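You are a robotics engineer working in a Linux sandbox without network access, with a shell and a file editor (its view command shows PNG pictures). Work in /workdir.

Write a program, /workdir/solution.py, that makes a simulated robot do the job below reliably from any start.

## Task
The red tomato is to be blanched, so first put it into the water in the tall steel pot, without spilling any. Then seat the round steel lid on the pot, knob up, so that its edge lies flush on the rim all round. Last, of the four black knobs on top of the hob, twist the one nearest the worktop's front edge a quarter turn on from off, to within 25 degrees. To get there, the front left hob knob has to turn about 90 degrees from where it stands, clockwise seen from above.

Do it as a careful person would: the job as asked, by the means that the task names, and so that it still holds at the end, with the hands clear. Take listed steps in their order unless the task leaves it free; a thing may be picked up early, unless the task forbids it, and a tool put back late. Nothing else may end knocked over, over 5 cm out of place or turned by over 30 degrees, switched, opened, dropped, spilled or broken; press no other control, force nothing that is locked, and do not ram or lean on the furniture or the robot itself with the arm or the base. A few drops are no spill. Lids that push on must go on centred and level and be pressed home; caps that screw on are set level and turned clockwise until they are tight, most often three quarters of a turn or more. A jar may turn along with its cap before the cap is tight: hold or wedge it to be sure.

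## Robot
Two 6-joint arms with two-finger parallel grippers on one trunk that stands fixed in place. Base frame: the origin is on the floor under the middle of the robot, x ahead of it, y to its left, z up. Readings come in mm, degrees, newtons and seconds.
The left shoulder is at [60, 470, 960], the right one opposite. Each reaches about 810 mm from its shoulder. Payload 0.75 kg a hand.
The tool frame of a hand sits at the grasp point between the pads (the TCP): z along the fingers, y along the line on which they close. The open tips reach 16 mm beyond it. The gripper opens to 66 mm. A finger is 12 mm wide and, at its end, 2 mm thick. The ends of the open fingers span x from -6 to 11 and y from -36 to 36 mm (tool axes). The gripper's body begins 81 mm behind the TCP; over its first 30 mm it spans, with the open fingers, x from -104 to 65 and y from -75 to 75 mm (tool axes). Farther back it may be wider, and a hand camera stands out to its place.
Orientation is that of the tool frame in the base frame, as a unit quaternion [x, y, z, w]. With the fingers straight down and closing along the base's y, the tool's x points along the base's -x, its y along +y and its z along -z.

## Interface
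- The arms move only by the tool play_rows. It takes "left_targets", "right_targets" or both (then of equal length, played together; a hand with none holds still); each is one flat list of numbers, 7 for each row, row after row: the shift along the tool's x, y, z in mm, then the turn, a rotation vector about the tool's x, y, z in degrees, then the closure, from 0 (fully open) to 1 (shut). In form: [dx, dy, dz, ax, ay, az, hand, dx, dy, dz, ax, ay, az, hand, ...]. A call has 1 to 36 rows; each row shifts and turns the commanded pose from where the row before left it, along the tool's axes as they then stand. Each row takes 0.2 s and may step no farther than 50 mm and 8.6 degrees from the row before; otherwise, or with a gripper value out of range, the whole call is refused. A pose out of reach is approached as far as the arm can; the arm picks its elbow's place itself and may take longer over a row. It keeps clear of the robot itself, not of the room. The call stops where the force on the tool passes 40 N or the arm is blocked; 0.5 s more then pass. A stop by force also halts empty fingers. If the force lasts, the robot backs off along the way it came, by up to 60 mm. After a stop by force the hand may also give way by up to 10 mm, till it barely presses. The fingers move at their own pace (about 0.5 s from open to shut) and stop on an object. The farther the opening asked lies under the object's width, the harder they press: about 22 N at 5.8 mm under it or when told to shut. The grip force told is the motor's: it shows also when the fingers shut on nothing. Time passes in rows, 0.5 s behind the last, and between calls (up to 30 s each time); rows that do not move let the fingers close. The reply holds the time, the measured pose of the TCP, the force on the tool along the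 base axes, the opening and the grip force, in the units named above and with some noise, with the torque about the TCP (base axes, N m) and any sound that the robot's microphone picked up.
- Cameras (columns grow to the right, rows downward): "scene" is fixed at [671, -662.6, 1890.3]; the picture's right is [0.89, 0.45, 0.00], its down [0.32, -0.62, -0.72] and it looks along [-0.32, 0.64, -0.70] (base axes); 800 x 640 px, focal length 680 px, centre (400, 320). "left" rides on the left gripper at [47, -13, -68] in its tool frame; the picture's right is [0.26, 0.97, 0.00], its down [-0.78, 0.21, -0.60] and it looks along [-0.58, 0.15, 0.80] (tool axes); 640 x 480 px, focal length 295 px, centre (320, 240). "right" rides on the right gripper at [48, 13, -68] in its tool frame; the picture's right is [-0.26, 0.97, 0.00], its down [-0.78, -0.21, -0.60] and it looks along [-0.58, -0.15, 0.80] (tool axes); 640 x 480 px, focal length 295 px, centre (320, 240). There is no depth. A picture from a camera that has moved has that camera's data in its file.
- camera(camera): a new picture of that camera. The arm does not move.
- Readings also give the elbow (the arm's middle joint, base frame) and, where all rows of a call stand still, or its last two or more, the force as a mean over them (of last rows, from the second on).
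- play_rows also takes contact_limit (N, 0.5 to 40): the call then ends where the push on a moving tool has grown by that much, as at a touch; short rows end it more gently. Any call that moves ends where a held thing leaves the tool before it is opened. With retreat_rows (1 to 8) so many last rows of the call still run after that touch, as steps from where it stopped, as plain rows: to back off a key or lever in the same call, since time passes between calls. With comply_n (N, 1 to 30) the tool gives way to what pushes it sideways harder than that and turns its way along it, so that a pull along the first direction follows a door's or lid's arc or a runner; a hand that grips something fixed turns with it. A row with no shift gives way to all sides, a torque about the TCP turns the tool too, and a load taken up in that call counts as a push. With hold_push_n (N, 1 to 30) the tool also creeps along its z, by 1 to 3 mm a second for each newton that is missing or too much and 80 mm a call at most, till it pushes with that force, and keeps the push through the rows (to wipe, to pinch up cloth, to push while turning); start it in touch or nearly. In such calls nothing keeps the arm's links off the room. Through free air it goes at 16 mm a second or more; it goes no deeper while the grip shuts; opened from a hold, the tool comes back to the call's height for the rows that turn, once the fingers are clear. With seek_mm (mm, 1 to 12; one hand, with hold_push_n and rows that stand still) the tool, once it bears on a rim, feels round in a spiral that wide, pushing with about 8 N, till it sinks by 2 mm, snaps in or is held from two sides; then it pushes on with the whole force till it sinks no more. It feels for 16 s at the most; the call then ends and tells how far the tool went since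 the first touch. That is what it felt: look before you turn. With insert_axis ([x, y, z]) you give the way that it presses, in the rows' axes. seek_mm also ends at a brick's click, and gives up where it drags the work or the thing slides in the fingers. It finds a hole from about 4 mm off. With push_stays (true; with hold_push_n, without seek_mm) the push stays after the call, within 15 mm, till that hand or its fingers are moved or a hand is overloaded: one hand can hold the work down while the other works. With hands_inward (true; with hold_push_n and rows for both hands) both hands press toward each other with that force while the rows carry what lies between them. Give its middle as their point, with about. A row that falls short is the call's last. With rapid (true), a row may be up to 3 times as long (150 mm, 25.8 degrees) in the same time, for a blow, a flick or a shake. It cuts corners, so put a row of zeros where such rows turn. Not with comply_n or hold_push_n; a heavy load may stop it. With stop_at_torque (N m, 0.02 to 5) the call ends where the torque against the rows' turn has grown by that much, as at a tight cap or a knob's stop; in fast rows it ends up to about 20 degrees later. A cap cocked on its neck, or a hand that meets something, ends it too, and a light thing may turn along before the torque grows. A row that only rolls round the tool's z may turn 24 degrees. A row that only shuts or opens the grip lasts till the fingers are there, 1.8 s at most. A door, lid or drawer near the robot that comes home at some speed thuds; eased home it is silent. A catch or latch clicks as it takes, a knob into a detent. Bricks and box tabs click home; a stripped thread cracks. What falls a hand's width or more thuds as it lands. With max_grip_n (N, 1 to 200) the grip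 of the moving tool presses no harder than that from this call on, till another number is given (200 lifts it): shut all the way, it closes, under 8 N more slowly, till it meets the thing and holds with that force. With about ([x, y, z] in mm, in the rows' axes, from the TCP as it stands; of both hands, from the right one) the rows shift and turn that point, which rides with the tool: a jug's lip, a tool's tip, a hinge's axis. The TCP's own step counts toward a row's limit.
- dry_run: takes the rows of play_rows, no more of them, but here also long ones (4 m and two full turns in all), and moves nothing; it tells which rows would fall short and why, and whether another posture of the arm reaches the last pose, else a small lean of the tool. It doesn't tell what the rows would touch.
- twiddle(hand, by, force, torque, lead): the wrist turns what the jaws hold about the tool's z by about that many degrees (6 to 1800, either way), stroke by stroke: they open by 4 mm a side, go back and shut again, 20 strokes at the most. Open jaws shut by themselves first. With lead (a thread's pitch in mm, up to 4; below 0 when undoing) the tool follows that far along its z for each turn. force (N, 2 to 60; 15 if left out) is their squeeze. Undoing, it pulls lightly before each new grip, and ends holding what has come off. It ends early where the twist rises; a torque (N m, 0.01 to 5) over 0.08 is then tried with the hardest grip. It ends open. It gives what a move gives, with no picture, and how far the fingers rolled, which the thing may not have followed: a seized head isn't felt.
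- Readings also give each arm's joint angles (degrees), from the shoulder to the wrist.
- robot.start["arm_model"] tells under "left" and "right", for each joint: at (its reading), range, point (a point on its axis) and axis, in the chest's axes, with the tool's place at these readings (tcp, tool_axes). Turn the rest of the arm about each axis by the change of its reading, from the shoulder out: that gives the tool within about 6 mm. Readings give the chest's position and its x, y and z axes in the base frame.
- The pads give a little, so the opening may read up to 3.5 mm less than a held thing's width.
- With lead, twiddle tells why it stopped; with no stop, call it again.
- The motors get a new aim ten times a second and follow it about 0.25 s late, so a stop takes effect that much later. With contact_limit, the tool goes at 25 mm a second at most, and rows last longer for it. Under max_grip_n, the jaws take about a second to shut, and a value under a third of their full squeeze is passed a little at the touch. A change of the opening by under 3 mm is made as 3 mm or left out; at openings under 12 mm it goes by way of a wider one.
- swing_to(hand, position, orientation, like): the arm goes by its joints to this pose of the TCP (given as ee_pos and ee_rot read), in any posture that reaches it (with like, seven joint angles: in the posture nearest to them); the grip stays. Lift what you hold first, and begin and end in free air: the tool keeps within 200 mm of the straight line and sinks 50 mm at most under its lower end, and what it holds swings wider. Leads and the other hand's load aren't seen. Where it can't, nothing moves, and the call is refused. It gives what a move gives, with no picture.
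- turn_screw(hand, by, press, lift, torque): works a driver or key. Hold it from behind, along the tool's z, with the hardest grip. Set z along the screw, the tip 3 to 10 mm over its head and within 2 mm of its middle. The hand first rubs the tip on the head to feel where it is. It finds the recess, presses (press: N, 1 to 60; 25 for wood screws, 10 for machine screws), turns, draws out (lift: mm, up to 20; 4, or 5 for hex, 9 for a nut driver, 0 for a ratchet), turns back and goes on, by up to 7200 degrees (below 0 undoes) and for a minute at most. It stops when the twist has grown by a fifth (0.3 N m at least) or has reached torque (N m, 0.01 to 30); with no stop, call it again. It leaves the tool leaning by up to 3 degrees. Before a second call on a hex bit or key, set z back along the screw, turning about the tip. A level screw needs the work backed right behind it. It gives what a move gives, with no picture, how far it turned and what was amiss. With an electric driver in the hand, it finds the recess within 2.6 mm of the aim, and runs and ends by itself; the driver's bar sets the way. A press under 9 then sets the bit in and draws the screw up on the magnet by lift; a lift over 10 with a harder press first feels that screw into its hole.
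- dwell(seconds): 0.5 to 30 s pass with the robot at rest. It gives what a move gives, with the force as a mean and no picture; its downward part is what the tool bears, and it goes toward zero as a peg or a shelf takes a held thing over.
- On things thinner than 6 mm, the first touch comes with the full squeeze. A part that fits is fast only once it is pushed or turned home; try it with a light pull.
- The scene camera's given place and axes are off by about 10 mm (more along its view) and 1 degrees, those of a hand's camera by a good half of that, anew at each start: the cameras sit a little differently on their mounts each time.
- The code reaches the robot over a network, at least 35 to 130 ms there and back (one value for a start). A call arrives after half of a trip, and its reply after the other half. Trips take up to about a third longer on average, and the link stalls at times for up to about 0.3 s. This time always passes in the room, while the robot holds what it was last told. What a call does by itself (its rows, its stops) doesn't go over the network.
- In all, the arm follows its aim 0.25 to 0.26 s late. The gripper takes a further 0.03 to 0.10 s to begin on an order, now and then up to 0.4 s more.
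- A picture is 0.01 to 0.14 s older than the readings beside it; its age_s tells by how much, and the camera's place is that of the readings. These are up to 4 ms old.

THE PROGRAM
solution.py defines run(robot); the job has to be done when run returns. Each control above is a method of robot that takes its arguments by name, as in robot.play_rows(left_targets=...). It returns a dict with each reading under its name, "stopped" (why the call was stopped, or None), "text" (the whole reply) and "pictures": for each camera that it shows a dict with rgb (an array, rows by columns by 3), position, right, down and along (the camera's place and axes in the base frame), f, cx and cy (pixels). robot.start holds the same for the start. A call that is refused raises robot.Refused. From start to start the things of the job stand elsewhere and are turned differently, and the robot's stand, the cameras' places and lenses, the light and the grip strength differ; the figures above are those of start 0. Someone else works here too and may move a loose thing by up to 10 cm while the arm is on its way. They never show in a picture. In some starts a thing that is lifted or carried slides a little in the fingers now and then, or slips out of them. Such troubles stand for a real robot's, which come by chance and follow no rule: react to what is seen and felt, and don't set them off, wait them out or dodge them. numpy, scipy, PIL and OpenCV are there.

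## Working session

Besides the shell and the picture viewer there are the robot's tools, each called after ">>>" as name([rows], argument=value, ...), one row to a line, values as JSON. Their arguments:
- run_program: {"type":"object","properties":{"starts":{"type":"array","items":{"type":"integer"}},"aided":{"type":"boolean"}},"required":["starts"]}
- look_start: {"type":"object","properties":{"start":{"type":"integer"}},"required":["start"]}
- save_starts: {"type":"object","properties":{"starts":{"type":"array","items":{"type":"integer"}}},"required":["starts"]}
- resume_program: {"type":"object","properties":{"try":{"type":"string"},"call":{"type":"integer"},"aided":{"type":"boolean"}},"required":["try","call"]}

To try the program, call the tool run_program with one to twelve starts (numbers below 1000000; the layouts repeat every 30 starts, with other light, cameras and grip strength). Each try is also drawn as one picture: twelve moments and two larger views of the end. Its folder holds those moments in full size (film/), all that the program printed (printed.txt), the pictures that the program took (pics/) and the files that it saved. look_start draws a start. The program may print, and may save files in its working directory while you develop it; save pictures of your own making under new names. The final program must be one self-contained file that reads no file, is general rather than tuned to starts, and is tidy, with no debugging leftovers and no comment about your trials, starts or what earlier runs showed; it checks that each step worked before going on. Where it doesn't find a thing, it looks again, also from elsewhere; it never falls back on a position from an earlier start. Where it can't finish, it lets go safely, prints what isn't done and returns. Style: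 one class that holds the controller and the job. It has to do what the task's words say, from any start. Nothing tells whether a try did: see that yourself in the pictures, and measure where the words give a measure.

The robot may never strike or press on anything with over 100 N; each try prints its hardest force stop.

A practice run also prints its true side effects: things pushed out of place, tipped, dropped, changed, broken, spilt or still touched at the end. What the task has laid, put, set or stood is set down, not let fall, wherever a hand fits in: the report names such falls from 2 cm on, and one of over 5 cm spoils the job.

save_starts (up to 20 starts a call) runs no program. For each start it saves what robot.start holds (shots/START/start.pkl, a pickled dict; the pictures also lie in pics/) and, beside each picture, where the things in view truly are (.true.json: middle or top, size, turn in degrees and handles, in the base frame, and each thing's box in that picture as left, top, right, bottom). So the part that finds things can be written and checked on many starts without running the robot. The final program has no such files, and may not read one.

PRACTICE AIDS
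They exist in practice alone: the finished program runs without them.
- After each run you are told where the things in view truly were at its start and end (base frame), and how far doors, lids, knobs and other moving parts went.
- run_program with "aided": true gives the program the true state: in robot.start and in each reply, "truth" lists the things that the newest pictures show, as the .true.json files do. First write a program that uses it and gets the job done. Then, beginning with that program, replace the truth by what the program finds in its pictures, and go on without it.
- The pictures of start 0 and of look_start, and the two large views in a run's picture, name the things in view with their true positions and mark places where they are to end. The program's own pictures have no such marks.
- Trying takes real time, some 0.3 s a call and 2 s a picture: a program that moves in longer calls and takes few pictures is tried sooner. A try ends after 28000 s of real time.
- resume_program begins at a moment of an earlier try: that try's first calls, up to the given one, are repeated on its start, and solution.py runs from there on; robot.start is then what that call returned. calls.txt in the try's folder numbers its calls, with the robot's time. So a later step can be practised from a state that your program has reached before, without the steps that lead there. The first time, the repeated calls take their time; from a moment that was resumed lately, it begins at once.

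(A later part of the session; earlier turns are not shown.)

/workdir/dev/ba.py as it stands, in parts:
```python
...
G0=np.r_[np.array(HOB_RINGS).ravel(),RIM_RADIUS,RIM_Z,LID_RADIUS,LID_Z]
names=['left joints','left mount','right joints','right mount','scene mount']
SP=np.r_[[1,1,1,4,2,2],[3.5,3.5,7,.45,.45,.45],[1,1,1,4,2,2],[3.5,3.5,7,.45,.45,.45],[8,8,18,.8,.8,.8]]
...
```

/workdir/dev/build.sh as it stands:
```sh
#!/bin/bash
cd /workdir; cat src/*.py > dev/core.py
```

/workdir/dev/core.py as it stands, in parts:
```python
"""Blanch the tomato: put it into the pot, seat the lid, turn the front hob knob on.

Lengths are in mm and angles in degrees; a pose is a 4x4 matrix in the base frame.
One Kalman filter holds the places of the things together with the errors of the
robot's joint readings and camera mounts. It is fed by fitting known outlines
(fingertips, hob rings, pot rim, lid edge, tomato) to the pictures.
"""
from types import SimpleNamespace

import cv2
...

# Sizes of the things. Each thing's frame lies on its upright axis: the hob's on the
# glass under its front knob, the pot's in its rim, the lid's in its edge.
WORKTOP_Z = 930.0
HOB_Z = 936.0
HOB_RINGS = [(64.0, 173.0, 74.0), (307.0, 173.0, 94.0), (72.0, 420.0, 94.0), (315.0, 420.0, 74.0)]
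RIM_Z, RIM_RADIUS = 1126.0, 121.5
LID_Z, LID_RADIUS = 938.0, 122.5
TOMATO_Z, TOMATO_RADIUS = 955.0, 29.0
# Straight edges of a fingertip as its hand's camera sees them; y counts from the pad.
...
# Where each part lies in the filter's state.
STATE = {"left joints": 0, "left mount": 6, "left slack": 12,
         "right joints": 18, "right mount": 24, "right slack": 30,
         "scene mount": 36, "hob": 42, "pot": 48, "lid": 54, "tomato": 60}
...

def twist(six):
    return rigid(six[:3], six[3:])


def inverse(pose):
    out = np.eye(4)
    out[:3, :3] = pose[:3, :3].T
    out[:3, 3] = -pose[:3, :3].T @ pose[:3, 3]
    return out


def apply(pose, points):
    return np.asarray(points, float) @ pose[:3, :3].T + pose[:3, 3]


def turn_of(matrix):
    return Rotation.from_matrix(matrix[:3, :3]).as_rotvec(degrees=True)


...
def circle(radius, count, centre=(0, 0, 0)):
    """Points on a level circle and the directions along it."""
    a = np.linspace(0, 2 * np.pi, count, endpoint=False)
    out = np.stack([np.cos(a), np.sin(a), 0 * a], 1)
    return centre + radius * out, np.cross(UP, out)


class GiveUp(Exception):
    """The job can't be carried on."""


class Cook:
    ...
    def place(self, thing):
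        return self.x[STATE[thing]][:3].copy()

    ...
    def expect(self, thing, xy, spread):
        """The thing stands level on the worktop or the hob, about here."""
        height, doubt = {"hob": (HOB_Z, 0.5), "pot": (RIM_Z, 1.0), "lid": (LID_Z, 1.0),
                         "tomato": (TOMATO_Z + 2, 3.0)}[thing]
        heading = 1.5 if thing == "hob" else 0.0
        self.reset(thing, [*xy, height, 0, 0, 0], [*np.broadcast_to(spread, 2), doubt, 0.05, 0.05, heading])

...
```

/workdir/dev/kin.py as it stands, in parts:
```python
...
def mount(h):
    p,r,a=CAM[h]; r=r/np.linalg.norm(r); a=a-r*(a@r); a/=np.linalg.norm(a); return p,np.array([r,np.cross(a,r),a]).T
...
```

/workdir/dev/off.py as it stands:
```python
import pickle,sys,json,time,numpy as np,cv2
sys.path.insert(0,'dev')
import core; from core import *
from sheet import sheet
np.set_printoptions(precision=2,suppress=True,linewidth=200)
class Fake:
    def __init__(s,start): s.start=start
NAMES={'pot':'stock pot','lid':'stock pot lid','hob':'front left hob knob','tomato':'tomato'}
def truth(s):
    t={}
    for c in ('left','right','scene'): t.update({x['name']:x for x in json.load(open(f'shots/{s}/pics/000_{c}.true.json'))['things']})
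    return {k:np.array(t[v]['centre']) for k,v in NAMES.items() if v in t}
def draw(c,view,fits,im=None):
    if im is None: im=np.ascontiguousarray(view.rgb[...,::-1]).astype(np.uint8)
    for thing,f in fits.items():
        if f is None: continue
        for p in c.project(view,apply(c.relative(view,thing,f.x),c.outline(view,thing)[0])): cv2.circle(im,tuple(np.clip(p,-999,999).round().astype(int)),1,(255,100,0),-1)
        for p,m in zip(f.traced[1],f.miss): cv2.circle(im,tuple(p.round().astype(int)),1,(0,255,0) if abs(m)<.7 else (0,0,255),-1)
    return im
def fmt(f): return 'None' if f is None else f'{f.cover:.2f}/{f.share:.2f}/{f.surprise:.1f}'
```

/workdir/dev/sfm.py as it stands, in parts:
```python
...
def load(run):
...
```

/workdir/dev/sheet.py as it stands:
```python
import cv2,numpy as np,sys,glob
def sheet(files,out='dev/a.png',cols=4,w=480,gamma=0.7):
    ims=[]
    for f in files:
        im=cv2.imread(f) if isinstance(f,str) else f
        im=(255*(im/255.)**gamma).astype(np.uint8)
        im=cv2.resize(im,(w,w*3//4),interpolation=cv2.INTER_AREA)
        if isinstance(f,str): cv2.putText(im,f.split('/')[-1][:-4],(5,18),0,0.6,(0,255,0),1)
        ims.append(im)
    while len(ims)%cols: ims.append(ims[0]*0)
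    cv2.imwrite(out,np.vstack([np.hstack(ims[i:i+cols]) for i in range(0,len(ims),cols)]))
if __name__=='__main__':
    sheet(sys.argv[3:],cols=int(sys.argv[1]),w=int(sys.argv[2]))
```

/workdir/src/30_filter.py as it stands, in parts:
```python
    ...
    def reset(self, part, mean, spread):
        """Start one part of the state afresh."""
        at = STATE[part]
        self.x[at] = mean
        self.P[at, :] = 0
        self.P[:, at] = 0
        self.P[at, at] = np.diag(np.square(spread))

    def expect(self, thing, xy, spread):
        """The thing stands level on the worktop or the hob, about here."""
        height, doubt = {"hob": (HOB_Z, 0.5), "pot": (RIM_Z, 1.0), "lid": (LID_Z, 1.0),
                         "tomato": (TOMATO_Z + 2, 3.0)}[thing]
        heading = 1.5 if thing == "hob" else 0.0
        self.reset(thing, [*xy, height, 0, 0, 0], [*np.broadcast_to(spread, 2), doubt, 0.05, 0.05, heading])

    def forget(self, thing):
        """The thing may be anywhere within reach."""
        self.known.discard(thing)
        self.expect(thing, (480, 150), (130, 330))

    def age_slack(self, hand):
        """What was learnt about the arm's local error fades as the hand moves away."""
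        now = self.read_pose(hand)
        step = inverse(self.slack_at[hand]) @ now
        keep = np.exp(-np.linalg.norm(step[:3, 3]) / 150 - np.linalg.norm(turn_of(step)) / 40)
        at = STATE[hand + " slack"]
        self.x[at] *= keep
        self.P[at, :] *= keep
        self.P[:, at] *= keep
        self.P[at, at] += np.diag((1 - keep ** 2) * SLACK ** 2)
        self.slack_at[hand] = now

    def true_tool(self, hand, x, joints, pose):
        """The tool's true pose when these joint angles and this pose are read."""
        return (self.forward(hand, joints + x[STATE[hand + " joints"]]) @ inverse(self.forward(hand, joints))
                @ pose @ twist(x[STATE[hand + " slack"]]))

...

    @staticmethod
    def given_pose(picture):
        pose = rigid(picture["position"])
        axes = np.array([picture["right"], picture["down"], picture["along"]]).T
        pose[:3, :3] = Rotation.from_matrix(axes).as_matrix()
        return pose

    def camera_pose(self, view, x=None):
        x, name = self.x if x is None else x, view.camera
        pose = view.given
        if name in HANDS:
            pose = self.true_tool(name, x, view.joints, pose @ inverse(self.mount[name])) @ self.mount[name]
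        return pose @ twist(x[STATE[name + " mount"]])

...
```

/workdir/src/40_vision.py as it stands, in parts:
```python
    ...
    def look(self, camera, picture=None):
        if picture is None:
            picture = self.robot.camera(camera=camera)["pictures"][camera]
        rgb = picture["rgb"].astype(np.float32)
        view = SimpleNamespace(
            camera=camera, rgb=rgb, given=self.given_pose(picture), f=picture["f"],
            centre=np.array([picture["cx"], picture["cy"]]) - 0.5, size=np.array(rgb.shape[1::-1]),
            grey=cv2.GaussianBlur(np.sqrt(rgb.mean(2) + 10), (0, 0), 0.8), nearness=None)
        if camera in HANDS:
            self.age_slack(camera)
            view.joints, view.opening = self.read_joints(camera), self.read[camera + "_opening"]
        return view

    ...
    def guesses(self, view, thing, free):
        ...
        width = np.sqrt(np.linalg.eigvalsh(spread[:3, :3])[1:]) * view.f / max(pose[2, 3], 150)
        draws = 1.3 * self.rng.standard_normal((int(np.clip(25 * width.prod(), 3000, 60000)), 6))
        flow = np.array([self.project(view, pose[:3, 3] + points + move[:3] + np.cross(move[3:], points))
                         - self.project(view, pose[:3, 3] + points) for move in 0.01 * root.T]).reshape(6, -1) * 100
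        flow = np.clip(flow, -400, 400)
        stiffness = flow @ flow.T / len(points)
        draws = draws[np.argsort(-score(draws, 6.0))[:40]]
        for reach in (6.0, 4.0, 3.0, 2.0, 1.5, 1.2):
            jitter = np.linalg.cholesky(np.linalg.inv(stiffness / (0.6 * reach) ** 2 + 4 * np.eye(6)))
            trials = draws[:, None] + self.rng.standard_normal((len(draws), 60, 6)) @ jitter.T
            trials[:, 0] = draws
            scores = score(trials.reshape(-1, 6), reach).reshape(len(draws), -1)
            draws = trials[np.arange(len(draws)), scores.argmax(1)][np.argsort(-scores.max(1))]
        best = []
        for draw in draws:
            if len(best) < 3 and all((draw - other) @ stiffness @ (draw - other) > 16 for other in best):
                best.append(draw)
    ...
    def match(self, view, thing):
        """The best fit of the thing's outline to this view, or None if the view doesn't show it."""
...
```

View /workdir/dev/a.png

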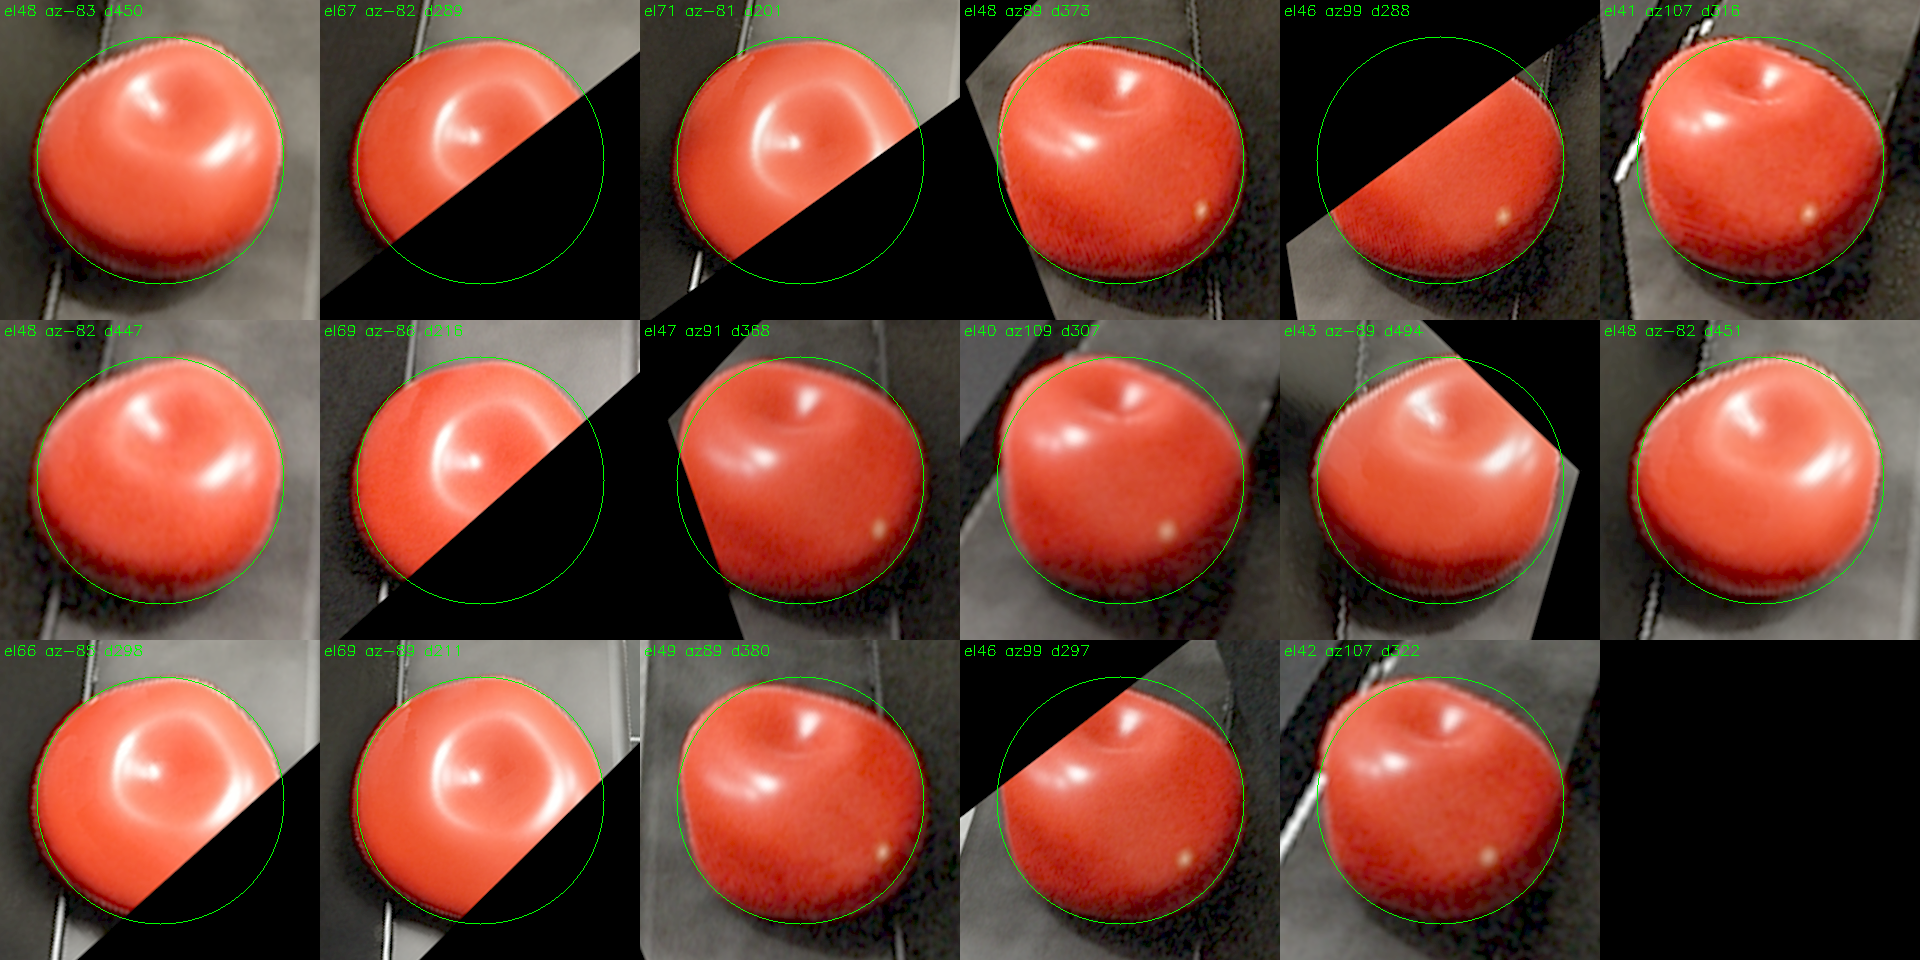

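```bash
cd /workdir; python - <<'E'
import re
s=open('src/00_head.py').read()
s=s.replace('''HOB_RINGS = [(64.0, 173.0, 74.0), (307.0, 173.0, 94.0), (72.0, 420.0, 94.0), (315.0, 420.0, 74.0)]
RIM_Z, RIM_RADIUS = 1126.0, 121.5
LID_Z, LID_RADIUS = 938.0, 122.5
''','''HOB_RINGS = [(65.4, 170.0, 74.3), (310.0, 170.0, 94.3), (75.0, 420.0, 94.3), (319.7, 420.0, 74.3)]
RIM_Z, RIM_RADIUS = 1127.0, 122.0
LID_Z, LID_RADIUS = 941.0, 122.4
''')
s=s.replace('''def twist(six):''','''def hinge(axis, angle):
    """Turns about the x, y or z axis (0, 1, 2), one for each angle."""
    i, j, angle = (axis + 1) % 3, (axis + 2) % 3, np.radians(angle)
    pose = np.tile(np.eye(4), angle.shape + (1, 1))
    pose[..., i, i] = pose[..., j, j] = np.cos(angle)
    pose[..., j, i], pose[..., i, j] = np.sin(angle), -np.sin(angle)
    return pose


def twist(six):''')
s=s.replace('''    return np.asarray(points, float) @ pose[:3, :3].T + pose[:3, 3]''','''    return np.asarray(points, float) @ pose[..., :3, :3].swapaxes(-1, -2) + pose[..., None, :3, 3]''')
s=s.replace('''    out = np.eye(4)
    out[:3, :3] = pose[:3, :3].T
    out[:3, 3] = -pose[:3, :3].T @ pose[:3, 3]
    return out
''','''    return np.linalg.inv(pose)
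''')
s=s.replace("Rotation.from_matrix(matrix[:3, :3])","Rotation.from_matrix(matrix[..., :3, :3])")
open('src/00_head.py','w').write(s)
E
cat > src/00_head.py <<'E'
"""Blanch the tomato: put it into the pot, seat the lid, turn the front hob knob on.

Lengths are in mm and angles in degrees; a pose is a 4x4 matrix in the base frame.
One Kalman filter holds the places of hob, pot and lid together with the errors of the
robot's joint readings and camera mounts. It is fed by fitting known outlines
(fingertips, hob rings, pot rim, lid edge) to the pictures. Moves are planned in true
joint angles against a model of the pot, and are played with the joints' friction
made up for.
"""
from types import SimpleNamespace

import cv2
import numpy as np
from numpy.linalg import inv, norm
from scipy.ndimage import map_coordinates
from scipy.spatial.transform import Rotation

HANDS = ("left", "right")
JOINTS = [0, 1, 3, 4, 5, 6]  # the six readings that belong to real joints
UP = np.array([0.0, 0.0, 1.0])

# Sizes of the things. Each thing's frame lies on its upright axis: the hob's on the
# glass under its front knob, the pot's in its rim, the lid's in its edge.
WORKTOP_Z = 930.0
HOB_Z = 936.0
HOB_RINGS = [(65.4, 170.0, 74.3), (310.0, 170.0, 94.3), (75.0, 420.0, 94.3), (319.7, 420.0, 74.3)]
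RIM_Z, RIM_RADIUS = 1127.0, 122.0
LID_Z, LID_RADIUS = 941.0, 122.4
TOMATO_Z, TOMATO_RADIUS = 955.0, 30.0
# Straight edges of a fingertip as its hand's camera sees them; y counts from the pad.
FINGER_EDGES = np.array([[(14.1, 15.1, -14.0), (7.8, 2.1, 16.0)],
                         [(6.8, 0.2, 16.0), (-0.7, 0.1, 16.0)],
                         [(-1.7, 0.0, 16.0), (-15.8, 4.0, -24.0)]])

# Where each part lies in the filter's state.
PARTS = ["left joints", "left mount", "left slack", "right joints", "right mount", "right slack",
         "scene mount", "hob", "pot", "lid"]
STATE = {name: slice(6 * i, 6 * i + 6) for i, name in enumerate(PARTS)}
SLACK = np.array([0.7, 0.7, 0.7, 0.17, 0.17, 0.17])  # what the arm model doesn't explain


def rigid(shift=(0, 0, 0), turn=(0, 0, 0)):
    pose = np.eye(4)
    pose[:3, :3] = cv2.Rodrigues(np.radians(np.array(turn, float)))[0]
    pose[:3, 3] = shift
    return pose


def twist(six):
    return rigid(six[:3], six[3:])


def hinge(axis, angle):
    """Turns about the x, y or z axis (0, 1, 2), one for each angle."""
    i, j, angle = (axis + 1) % 3, (axis + 2) % 3, np.radians(angle)
    pose = np.zeros(np.shape(angle) + (4, 4))
    pose[..., axis, axis] = pose[..., 3, 3] = 1
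    pose[..., i, i] = pose[..., j, j] = np.cos(angle)
    pose[..., j, i], pose[..., i, j] = np.sin(angle), -np.sin(angle)
    return pose


def apply(pose, points):
    """Rows of points, moved by a pose or by each of many."""
    return np.asarray(points, float) @ pose[..., :3, :3].swapaxes(-1, -2) + pose[..., None, :3, 3]


def step_between(start, end):
    """The shift and the rotation vector from one pose to another, in the first one's axes."""
    step = inv(start) @ end
    return np.concatenate([step[..., :3, 3], Rotation.from_matrix(step[..., :3, :3]).as_rotvec(degrees=True)], -1)


def bearing(v):
    return np.degrees(np.arctan2(v[..., 1], v[..., 0]))


def unit(v):
    return v / norm(v, axis=-1, keepdims=True)


def circle(radius, count, centre=(0, 0, 0)):
    """Points on a level circle and the directions along it."""
    a = np.linspace(0, 2 * np.pi, count, endpoint=False)
    out = np.stack([np.cos(a), np.sin(a), 0 * a], 1)
    return centre + radius * out, np.cross(UP, out)


class GiveUp(Exception):
    """The job can't be carried on."""


E
cat > src/10_init.py <<'E'
class Cook:
    """The controller and the job."""

    def __init__(self, robot):
        self.robot = robot
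        self.read = dict(robot.start)
        self.rng = np.random.default_rng(0)
        self.arm = {hand: self.arm_geometry(hand) for hand in HANDS}
        self.mount = {hand: inv(self.read_pose(hand)) @ self.given_pose(robot.start["pictures"][hand])
                      for hand in HANDS}
        self.command = {hand: self.read_joints(hand) for hand in HANDS}
        self.closure = dict.fromkeys(HANDS, 0.0)
        self.extra_lag = {hand: np.zeros((2, 6)) for hand in HANDS}
        self.x = np.zeros(6 * len(PARTS))
        self.P = np.zeros((len(self.x), len(self.x)))
        for hand in HANDS:
            self.reset(hand + " joints", 0, [1.3, 1.0, 1.2, 3.5, 2.0, 2.2])
            self.reset(hand + " mount", 0, [3.5, 3.5, 7.0, 0.45, 0.45, 0.45])
            self.reset(hand + " slack", 0, SLACK)
        self.reset("scene mount", 0, [8.0, 8.0, 18.0, 0.8, 0.8, 0.8])
        self.slack_at = {hand: self.read_pose(hand) for hand in HANDS}
        self.known = set()
        for thing in ("hob", "pot", "lid"):
            self.forget(thing)

E
cat > src/20_kin.py <<'E'
    # ------------------------------------------------------------ kinematics

    def arm_geometry(self, hand):
        """Link lengths, and the signs that make the readings of both arms count alike."""
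        model = self.read["arm_model"][hand]
        points, axes, at = (np.array(model[key])[JOINTS] for key in ("point", "axis", "at"))
        upper, fore, palm = points[2] - points[1], points[4] - points[2], model["tcp"] - points[4]
        bend = np.degrees(np.arccos(unit(upper) @ unit(fore))) - at[2]
        return SimpleNamespace(
            shoulder=points[1] + self.read["chest position"], lengths=[0, 0, norm(upper), norm(fore), 0, norm(palm)],
            sense=np.sign([axes[0] @ UP, 1, 1, axes[3] @ fore, 1, axes[5] @ palm]),
            bend=np.array([0, -bend, bend, 0, 0, 0]), limits=np.array(model["range"])[JOINTS])

    def links(self, hand, joints):
        """The frames of the six links, z along each; the last one is the tool's."""
        arm = self.arm[hand]
        frames = [rigid(arm.shoulder)]
        for axis, length, angle in zip((2, 1, 1, 2, 1, 2), arm.lengths, np.moveaxis(joints + arm.bend, -1, 0)):
            step = hinge(axis, angle)
            step[..., 2, 3] = length
            frames.append(frames[-1] @ step)
        return frames[1:]

    def forward(self, hand, joints):
        return self.links(hand, joints)[-1]

    def solve(self, hand, pose):
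        """Joint angles for poses, elbow up. Out of reach, the elbow comes out straight."""
        arm = self.arm[hand]
        upper, fore, palm = np.array(arm.lengths)[[2, 3, 5]]
        wrist = pose[..., :3, 3] - palm * pose[..., :3, 2] - arm.shoulder
        elbow = np.arccos(np.clip((np.sum(wrist ** 2, -1) - upper ** 2 - fore ** 2) / (2 * upper * fore), -1, 1))
        lean = (np.arctan2(norm(wrist[..., :2], axis=-1), wrist[..., 2])
                - np.arctan2(fore * np.sin(elbow), upper + fore * np.cos(elbow)))
        waist, lean, elbow = bearing(wrist), np.degrees(lean), np.degrees(elbow)
        rest = hinge(1, -lean - elbow) @ hinge(2, -waist) @ pose
        roll = np.degrees(np.arctan2(rest[..., 1, 2] * np.sign(rest[..., 0, 2]), np.abs(rest[..., 0, 2]) + 1e-6))
        rest = hinge(2, -roll) @ rest
        pitch = np.degrees(np.arctan2(rest[..., 0, 2], rest[..., 2, 2]))
        spin = np.degrees(np.arctan2(rest[..., 1, 0], rest[..., 1, 1]))
        return np.stack([waist, lean, elbow, roll, pitch, spin], -1) - arm.bend

    def refine(self, hand, joints, pose):
        """Joint angles next to these that give this pose."""
        weight = np.array([1, 1, 1, 3, 3, 3])
        for _ in range(2):
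            here = self.forward(hand, joints)
            slope = 100 * weight * step_between(here, self.forward(hand, joints + 0.01 * np.eye(6)))
            joints = joints + np.linalg.solve(slope @ slope.T + 0.02 * np.eye(6),
                                              slope @ (weight * step_between(here, pose)))
        return joints

    def stance(self, hand, position, tilt, swing=0.0, roll=0.0):
        """Tool poses that lean by tilt from straight down, swing degrees off the line from the shoulder."""
        heading = bearing(position - self.arm[hand].shoulder) + swing
        pose = hinge(2, heading) @ hinge(1, 180.0 - tilt) @ hinge(2, roll)
        pose[..., :3, 3] = position
        return pose

    def read_pose(self, hand):
        return rigid(self.read[hand + "_ee_pos"],
                     Rotation.from_quat(self.read[hand + "_ee_rot"]).as_rotvec(degrees=True))

    def read_joints(self, hand):
        joints = np.array(self.read[hand + "_joint angles"])[JOINTS] * self.arm[hand].sense
        return self.refine(hand, joints, self.read_pose(hand))

    def true_tool(self, hand, joints, x):
        """The tool's true pose when these joint angles are read."""
        return self.forward(hand, joints + x[STATE[hand + " joints"]]) @ twist(x[STATE[hand + " slack"]])

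    def tool(self, hand):
        return self.true_tool(hand, self.read_joints(hand), self.x)

    def posture(self, hand):
        """The arm's true joint angles."""
        return self.refine(hand, self.read_joints(hand) + self.x[STATE[hand + " joints"]], self.tool(hand))

E
python - <<'E'
s=open('/workdir/src/30_filter.py').read()
s=s.replace('inverse(','inv(').replace('np.linalg.norm','norm')
s=s.replace('''{"hob": (HOB_Z, 0.5), "pot": (RIM_Z, 1.0), "lid": (LID_Z, 1.0),
                         "tomato": (TOMATO_Z + 2, 3.0)}[thing]''','''{"hob": (HOB_Z, 0.3), "pot": (RIM_Z, 0.5), "lid": (LID_Z, 0.5)}[thing]''')
s=s.replace('''        step = inv(self.slack_at[hand]) @ now
        keep = np.exp(-norm(step[:3, 3]) / 150 - norm(turn_of(step)) / 40)''','''        step = step_between(self.slack_at[hand], now)
        keep = np.exp(-norm(step[:3]) / 150 - norm(step[3:]) / 40)''')
a=s.index('    def true_tool');b=s.index('    @staticmethod\n    def given_pose')
s=s[:a]+s[b:]
s=s.replace('''        pose = view.given
        if name in HANDS:
            pose = self.true_tool(name, x, view.joints, pose @ inv(self.mount[name])) @ self.mount[name]
''','''        pose = self.true_tool(name, view.joints, x) @ self.mount[name] if name in HANDS else view.given
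''')
s=s.replace("np.radians(turn_of(goal @ inv(now)))]","cv2.Rodrigues(goal[:3, :3] @ now[:3, :3].T)[0][:, 0]]")
open('/workdir/src/30_filter.py','w').write(s)
s=open('/workdir/src/40_vision.py').read()
s=s.replace('inverse(','inv(').replace('np.linalg.inv','inv')
open('/workdir/src/40_vision.py','w').write(s)
E
dev/build.sh; cat > dev/t3.py <<'E'
from off import *
for run in('004_start3','004_start20'):
    log=pickle.load(open(f'runs/{run}/log.pkl','rb'));c=Cook(Fake(log[0][1]));print(c.arm['left']);E=[];M={'left':[],'right':[]}
    for i,(t,r) in enumerate(log):
        c.read.update(r)
        for h in HANDS:
            if t.startswith('cam'):
                if h in r['pictures']: M[h].append(step_between(c.mount[h],inv(c.read_pose(h))@c.given_pose(r['pictures'][h])))
                continue
            raw=np.array(c.read[h+'_joint angles'])[JOINTS]*c.arm[h].sense
            E.append(np.r_[step_between(c.forward(h,raw),c.read_pose(h)),c.read_joints(h)-raw,c.solve(h,c.read_pose(h))-c.read_joints(h)])
    E=np.array(E);print(E.mean(0),E.std(0),sep='\n')
    for h in HANDS: print(np.mean(M[h],0),np.std(M[h],0)); print((c.mount[h]@twist(np.mean(M[h],0))).round(4).tolist())
E
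python dev/t3.py
```

```text
namespace(shoulder=array([ 59.9, 469.9, 960.2]), lengths=[0, 0, np.float64(305.86707897385753), np.float64(300.00569994585106), 0, np.float64(199.7057335180941)], sense=array([-1.,  1.,  1., -1.,  1., -1.]), bend=array([  0.  ,  11.23, -11.23,   0.  ,   0.  ,   0.  ]), limits=array([[-175.,  175.],
       [-104.,   70.],
       [   2.,  178.],
       [-175.,  175.],
       [-105.,  126.],
       [-175.,  175.]]))
[-0.06  0.09  0.3   0.    0.    0.01  0.02 -0.01  0.09 -0.01 -0.08  0.02 -0.   -0.01  0.03 -0.   -0.01 -0.  ]
[0.18 0.2  0.26 0.04 0.08 0.07 0.04 0.09 0.16 0.05 0.1  0.07 0.   0.09 0.19 0.   0.1  0.  ]
[0.27 0.16 0.1  0.05 0.04 0.01] [0.2  0.25 0.15 0.05 0.05 0.05]
[[0.2553, -0.7763, -0.5763, 47.3615], [0.9669, 0.2049, 0.1524, -12.4575], [-0.0002, -0.5961, 0.8029, -67.7614], [0.0, 0.0, 0.0, 1.0]]
[-0.39 -0.23  0.09  0.03  0.06 -0.03] [0.29 0.26 0.11 0.04 0.05 0.03]
[[-0.2561, -0.7761, -0.5762, 47.175], [0.9667, -0.2056, -0.1527, 12.4512], [0.0, -0.5961, 0.8029, -67.4044], [0.0, 0.0, 0.0, 1.0]]
namespace(shoulder=array([ 59.9, 470. , 960.1]), lengths=[0, 0, np.float64(305.85202304382426), np.float64(300.00589994198447), 0, np.float64(199.70312967001794)], sense=array([-1.,  1.,  1., -1.,  1., -1.]), bend=array([  0.  ,  11.22, -11.22,   0.  ,   0.  ,   0.  ]), limits=array([[-175.,  175.],
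       [-104.,   70.],
       [   2.,  178.],
       [-175.,  175.],
       [-105.,  126.],
       [-175.,  175.]]))
[-0.08 -0.01  0.11  0.01 -0.04 -0.01  0.   -0.01  0.03 -0.01 -0.06 -0.01 -0.    0.   -0.   -0.    0.   -0.  ]
[0.18 0.2  0.22 0.05 0.06 0.08 0.04 0.06 0.11 0.06 0.08 0.08 0.   0.07 0.13 0.   0.07 0.  ]
[-0.38  0.29  0.18  0.1  -0.03  0.01] [0.16 0.21 0.29 0.09 0.06 0.06]
[[0.2556, -0.7754, -0.5774, 47.4574], [0.9668, 0.2044, 0.1535, -12.8089], [-0.0011, -0.5974, 0.8019, -67.9234], [0.0, 0.0, 0.0, 1.0]]
[-0.16  0.07 -0.25 -0.06 -0.09  0.04] [0.17 0.19 0.23 0.05 0.06 0.07]
[[-0.2561, -0.7748, -0.5781, 47.7541], [0.9667, -0.2058, -0.1523, 12.246], [-0.0009, -0.5978, 0.8016, -67.7758], [0.0, 0.0, 0.0, 1.0]]
```

```bash
cd /workdir; cat > src/25_move.py <<'E'
    # ---------------------------------------------------------------- moving

    def lag(self, hand, joints, rising):
        """How far each joint's command has to lie from its reading while the angle rises, or falls."""
        reach = norm((self.links(hand, joints)[3][:3, 3] - self.arm[hand].shoulder)[:2])
        lag = np.array([LAG_FALLING, LAG_RISING]) + self.extra_lag[hand]
        lag[0, 1] -= LAG_PER_REACH * reach
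        return np.where(rising, lag[1], lag[0])

    def play(self, hand, commands, **options):
        """Play rows that take the commanded joint angles through these; False if the call was stopped."""
        rows, start = [], self.command[hand]
        for end in commands:
            step = step_between(self.forward(hand, start), self.forward(hand, end))
            count = 1 + int(max(norm(step[:3]) / 45, norm(step[3:]) / 8))
            stations = np.linspace(start, end, count + 1)
            poses = self.forward(hand, stations)
            rows += [(joints, [*step, self.closure[hand]])
                     for joints, step in zip(stations[1:], step_between(poses[:-1], poses[1:]))]
            start = end
        for first in range(0, len(rows), 36):
            batch = rows[first:first + 36]
            flat = [float(value) for _, row in batch for value in row]
            self.read.update(self.robot.play_rows(**{hand + "_targets": flat}, **options))
            self.command[hand] = batch[-1][0]
            if self.read["stopped"]:
                self.command[hand] = self.read_joints(hand)
                return False
        return True

    def drive(self, hand, path, learn=True, **options):
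        """Follow true joint angles, a row for each, with every command led by its joint's lag."""
        anchor, read = self.posture(hand), self.read_joints(hand)
        error, lag = anchor - read, self.command[hand] - read
        rising, driven, commands = np.zeros(6, bool), np.zeros(6, bool), []
        for joints in path:
            moves = np.abs(joints - anchor) > DEAD_STEP
            rising, driven = np.where(moves, joints > anchor, rising), driven | moves
            anchor = np.where(moves, joints, anchor)
            lag = np.where(driven, self.lag(hand, joints, rising), lag)
            commands.append(anchor - error + lag)
        done = self.play(hand, commands + commands[-1:], **options)
        if done and learn:
            short = np.where(driven, anchor - error - self.read_joints(hand), 0)
            extra = self.extra_lag[hand]
            extra[rising.astype(int), range(6)] += 0.8 * np.clip(short, -0.6, 0.6)
            np.clip(extra, -1.5, 1.5, out=extra)
        return done

    def paced(self, hand, path, pace):
        """The path cut into rows of about pace mm, easing in and out."""
        steps = step_between(self.forward(hand, path[:-1]), self.forward(hand, path[1:]))
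        way = np.cumsum(np.r_[0, np.maximum(norm(steps[:, :3], axis=1), 4.5 * norm(steps[:, 3:], axis=1)) + 1e-6])
        count = int(way[-1] / pace) + 3
        speed = np.minimum(np.minimum(np.arange(1, count + 1), np.arange(count, 0, -1)), 3)
        marks = way[-1] * np.cumsum(speed) / speed.sum()
        return np.stack([np.interp(marks, way, angles) for angles in path.T], 1)

    def line(self, hand, goal, pace=12.0, **options):
        """Move the tool straight to a pose."""
        path, start = [self.posture(hand)], self.tool(hand)
        step = step_between(start, goal)
        for share in np.linspace(0, 1, 9)[1:]:
            path.append(self.refine(hand, path[-1], start @ twist(share * step)))
        return self.drive(hand, self.paced(hand, np.array(path), pace), **options)

    def settle(self, hand, goal, within=1.0):
        """Creep up to a pose nearby until the readings agree with it."""
        for _ in range(5):
            miss = step_between(self.tool(hand), goal)
            if norm(miss[:3]) < within and norm(miss[3:]) < within:
                break
            if not self.drive(hand, [self.refine(hand, self.posture(hand), goal)]):
                return False
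        return True

    def grip(self, hand, closure, **options):
        self.closure[hand] = closure
        self.play(hand, [self.command[hand]] * 3, **options)
        return self.read[hand + "_opening"]

E
python - <<'E'
s=open('/workdir/src/00_head.py').read()
s=s.replace('''# Where each part lies''','''# Friction holds each joint behind its command; the shoulder's grows with the reach when it lifts.
LAG_RISING = np.array([0.2, 0.4, 0.65, 0.3, 0.4, 0.3])
LAG_FALLING = np.array([-0.2, -0.55, -0.65, -0.3, -0.4, -0.3])
LAG_PER_REACH = 0.0033
DEAD_STEP = np.array([0.03, 0.04, 0.06, 0.15, 0.12, 0.3])  # smaller changes aren't worth a move

# Where each part lies''')
open('/workdir/src/00_head.py','w').write(s)
s=open('/workdir/src/40_vision.py').read()
s=s.replace('''            view.joints, view.opening = self.read_joints(camera), self.read[camera + "_opening"]''','''            view.joints = self.refine(camera, self.read_joints(camera), view.given @ inv(self.mount[camera]))
            view.opening = self.read[camera + "_opening"]''')
open('/workdir/src/40_vision.py','w').write(s)
E
cat > dev/wrap.py <<'E'


import pickle, time
np.set_printoptions(precision=2, suppress=True, linewidth=220)
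LOG = []
OUT = open('out.txt', 'w')
def say(*a):
    print(*a, file=OUT, flush=True)
class Spy:
    def __init__(s, robot):
        s._r = robot; s.start = robot.start; s.Refused = robot.Refused; s.cook = None; s.n = 0
        LOG.append(('start', {}, robot.start, None))
    def __getattr__(s, name):
        def call(**kw):
            rep = getattr(s._r, name)(**kw); s.n += 1
            LOG.append((name, kw, rep, s.cook and s.cook.x.copy()))
            if rep.get('stopped'): say('STOPPED', s.n, rep['stopped'], '|', rep['text'][:600])
            return rep
        return call
def dump(extra=None):
    pickle.dump((LOG, extra), open('log.pkl', 'wb'))
E
cat > dev/e3.py <<'E'
class Dev(Cook):
    DR = []
    def drive(s, hand, path, **kw):
        q0 = s.read_joints(hand); goal = s.forward(hand, path[-1])
        ok = super().drive(hand, path, **kw)
        s.DR.append((hand, q0, np.array(path), s.command[hand].copy(), s.read_joints(hand)))
        say(s.robot.n, hand, 'rows', len(path), 'miss', s.tool(hand)[:3, 3] - goal[:3, 3], 'dq', s.posture(hand) - path[-1], 'lag', s.command[hand] - s.read_joints(hand), 'F', s.read[hand + '_wrist_force'])
        return ok
    def to(s, h, p, tilt, swing=0, roll=0, pace=30, settle=True):
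        g = s.stance(h, np.array(p, float), tilt, swing, roll); q = s.solve(h, g); say('--to', p, tilt, swing, roll, q)
        s.drive(h, s.paced(h, np.linspace(s.posture(h), q, 20), pace))
        if settle: s.settle(h, g)
        return g
def run(robot):
    spy = Spy(robot); c = spy.cook = Dev(spy); V = []
    def snap(cam, tag):
        v = c.look(cam); V.append((tag, cam, v.rgb.astype(np.uint8), v.given, v.f, v.centre, {h: c.read_joints(h) for h in HANDS}, {h: c.read[h + '_opening'] for h in HANDS})); return v
    try:
        v = c.look('scene', robot.start['pictures']['scene'])
        for thing in ('pot', 'hob', 'lid'):
            if thing == 'hob': c.expect('hob', c.place('pot')[:2] - [70, 380], (120, 150))
            f = c.match(v, thing); c.x, c.P = f.x, f.P; c.known.add(thing); say(thing, f.cover, c.place(thing))
        def see(h, things):
            v = snap(h, 'cal')
            for t in things:
                f = c.match(v, t); say(t, f and (f.cover, f.share, f.surprise))
                if f and f.cover > .2 and f.share > .6: c.x, c.P = f.x, f.P
        for h, y in (('left', 470), ('right', -470)):
            c.to(h, (400, y, 1220), 60); see(h, ['fingers'])
        # singular wrist, high in free air
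        c.to('left', (330, 470, 1230), 30)
        for a in [((330, 200, 1250), 10), ((350, 100, 1200), 15), ((380, 0, 1100), 20, 0, 40), ((380, 0, 1100), 20, 0, -40)]:
            c.to('left', *a); see('left', ['hob', 'pot'])
        for a in [((300, 100, 1100), 50), ((300, 100, 1000), 52), ((300, 100, 1000), 58), ((310, 95, 1000), 62), ((300, 110, 1010), 62), ((300, 100, 1150), 60)]:
            c.to('left', *a)
        c.to('left', (330, 200, 1250), 10)
        for a in [((360, -100, 1120), 10), ((360, -100, 1120), 10, 0, 50), ((400, -130, 1200), 20)]:
            c.to('right', *a); see('right', ['hob', 'pot'])
        c.to('right', (300, -260, 1230), 55, 45)
        for roll in (0, 45, 90, 135, -90):
            c.to('left', (290, 40, 1150), 0, 0, roll); snap('right', 'hand'); snap('scene', 'hand')
        c.to('left', (330, 60, 1230), 35, 0, 0); snap('right', 'hand')
        c.to('right', (480, -200, 1230), 55, 80)
        for roll in (0, 90):
            c.to('left', (330, 60, 1170), 0, 0, roll); snap('right', 'hand')
        c.to('left', (330, 60, 1230), 35, 0, 0); snap('right', 'hand')
    finally:
        dump((V, c.DR, c.x))
E
dev/build.sh; cat dev/core.py dev/wrap.py dev/e3.py > solution.py; python -c "import solution"; rm -f out.txt
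```

```text
(no output)
```

>>> run_program(starts=[0], aided=true)

```text
start 0: the program crashed; ended at 183 s after 146 calls; force stops 1, the hardest at 40 N; side effects: none; picture: runs/005_start0/film.png
truly, at the start (base frame, mm): tomato middle [294.0, 161.0, 955.0], turned -91.0 degrees; stock pot middle [461.0, 353.0, 1032.0], turned 175.0 degrees; stock pot lid middle [411.0, 726.0, 960.0], turned 107.0 degrees; front left hob knob middle [375.0, -18.0, 945.0], turned to 0.0 degrees (shut 0.0, open 165.0); dial middle [500.0, -200.0, 978.0], turned to 0.0 degrees (shut 0.0, open 355.0); kitchen timer middle [500.0, -200.0, 947.0], turned -90.0 degrees; oven glove middle [239.0, 225.0, 767.0], turned -90.0 degrees
truly, at the end (base frame, mm): tomato middle [294.0, 161.0, 955.0], turned -91.0 degrees; stock pot middle [461.0, 353.0, 1032.0], turned 175.0 degrees; stock pot lid middle [411.0, 726.0, 960.0], turned 107.0 degrees; front left hob knob middle [375.0, -18.0, 945.0], turned to 0.0 degrees (shut 0.0, open 165.0); dial middle [500.0, -200.0, 978.0], turned to 0.0 degrees (shut 0.0, open 355.0); back left hob knob middle [437.0, -18.0, 945.0], turned to 0.0 degrees (shut 0.0, open 165.0); kitchen timer middle [500.0, -200.0, 947.0], turned -90.0 degrees; back right hob knob middle [499.0, -18.0, 945.0], turned to 0.0 degrees (shut 0.0, open 165.0); front right hob knob middle [561.0, -18.0, 945.0], turned to 0.0 degrees (shut 0.0, open 165.0); oven glove middle [239.0, 225.0, 767.0], turned -90.0 degrees
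truly, parts that move: front left hob knob turns from 0 (shut) to 165 (open) degrees: 0 at the start, 0 to 0 on the way, 0 at the end; dial turns from 0 (shut) to 355 (open) degrees: 0 at the start, 0 to 0 on the way, 0 at the end; back left hob knob turns from 0 (shut) to 165 (open) degrees: 0 at the start, 0 to 0 on the way, 0 at the end; back right hob knob turns from 0 (shut) to 165 (open) degrees: 0 at the start, 0 to 0 on the way, 0 at the end; front right hob knob turns from 0 (shut) to 165 (open) degrees: 0 at the start, 0 to 0 on the way, 0 at the end
Traceback (most recent call last):
  File "solution.py", line 622, in run
    c.to('left', (330, 60, 1170), 0, 0, roll); snap('right', 'hand')
    ~~~~^^^^^^^^^^^^^^^^^^^^^^^^^^^^^^^^^^^^^
  File "solution.py", line 589, in to
    if settle: s.settle(h, g)
               ~~~~~~~~^^^^^^
  File "solution.py", line 274, in settle
    if not self.drive(hand, [self.refine(hand, self.posture(hand), goal)]):
           ~~~~~~~~~~^^^^^^^^^^^^^^^^^^^^^^^^^^^^^^^^^^^^^^^^^^^^^^^^^^^^^
  File "solution.py", line 582, in drive
    ok = super().drive(hand, path, **kw)
  File "solution.py", line 243, in drive
    done = self.play(hand, commands + commands[-1:], **options)
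  File "solution.py", line 225, in play
    self.read.update(self.robot.play_rows(**{hand + "_targets": flat}, **options))
                     ~~~~~~~~~~~~~~~~~~~~^^^^^^^^^^^^^^^^^^^^^^^^^^^^^^^^^^^^^^^^
  File "solution.py", line 571, in call
    rep = getattr(s._r, name)(**kw); s.n += 1
Refused: row 2 steps farther than a row can; nothing moved
```

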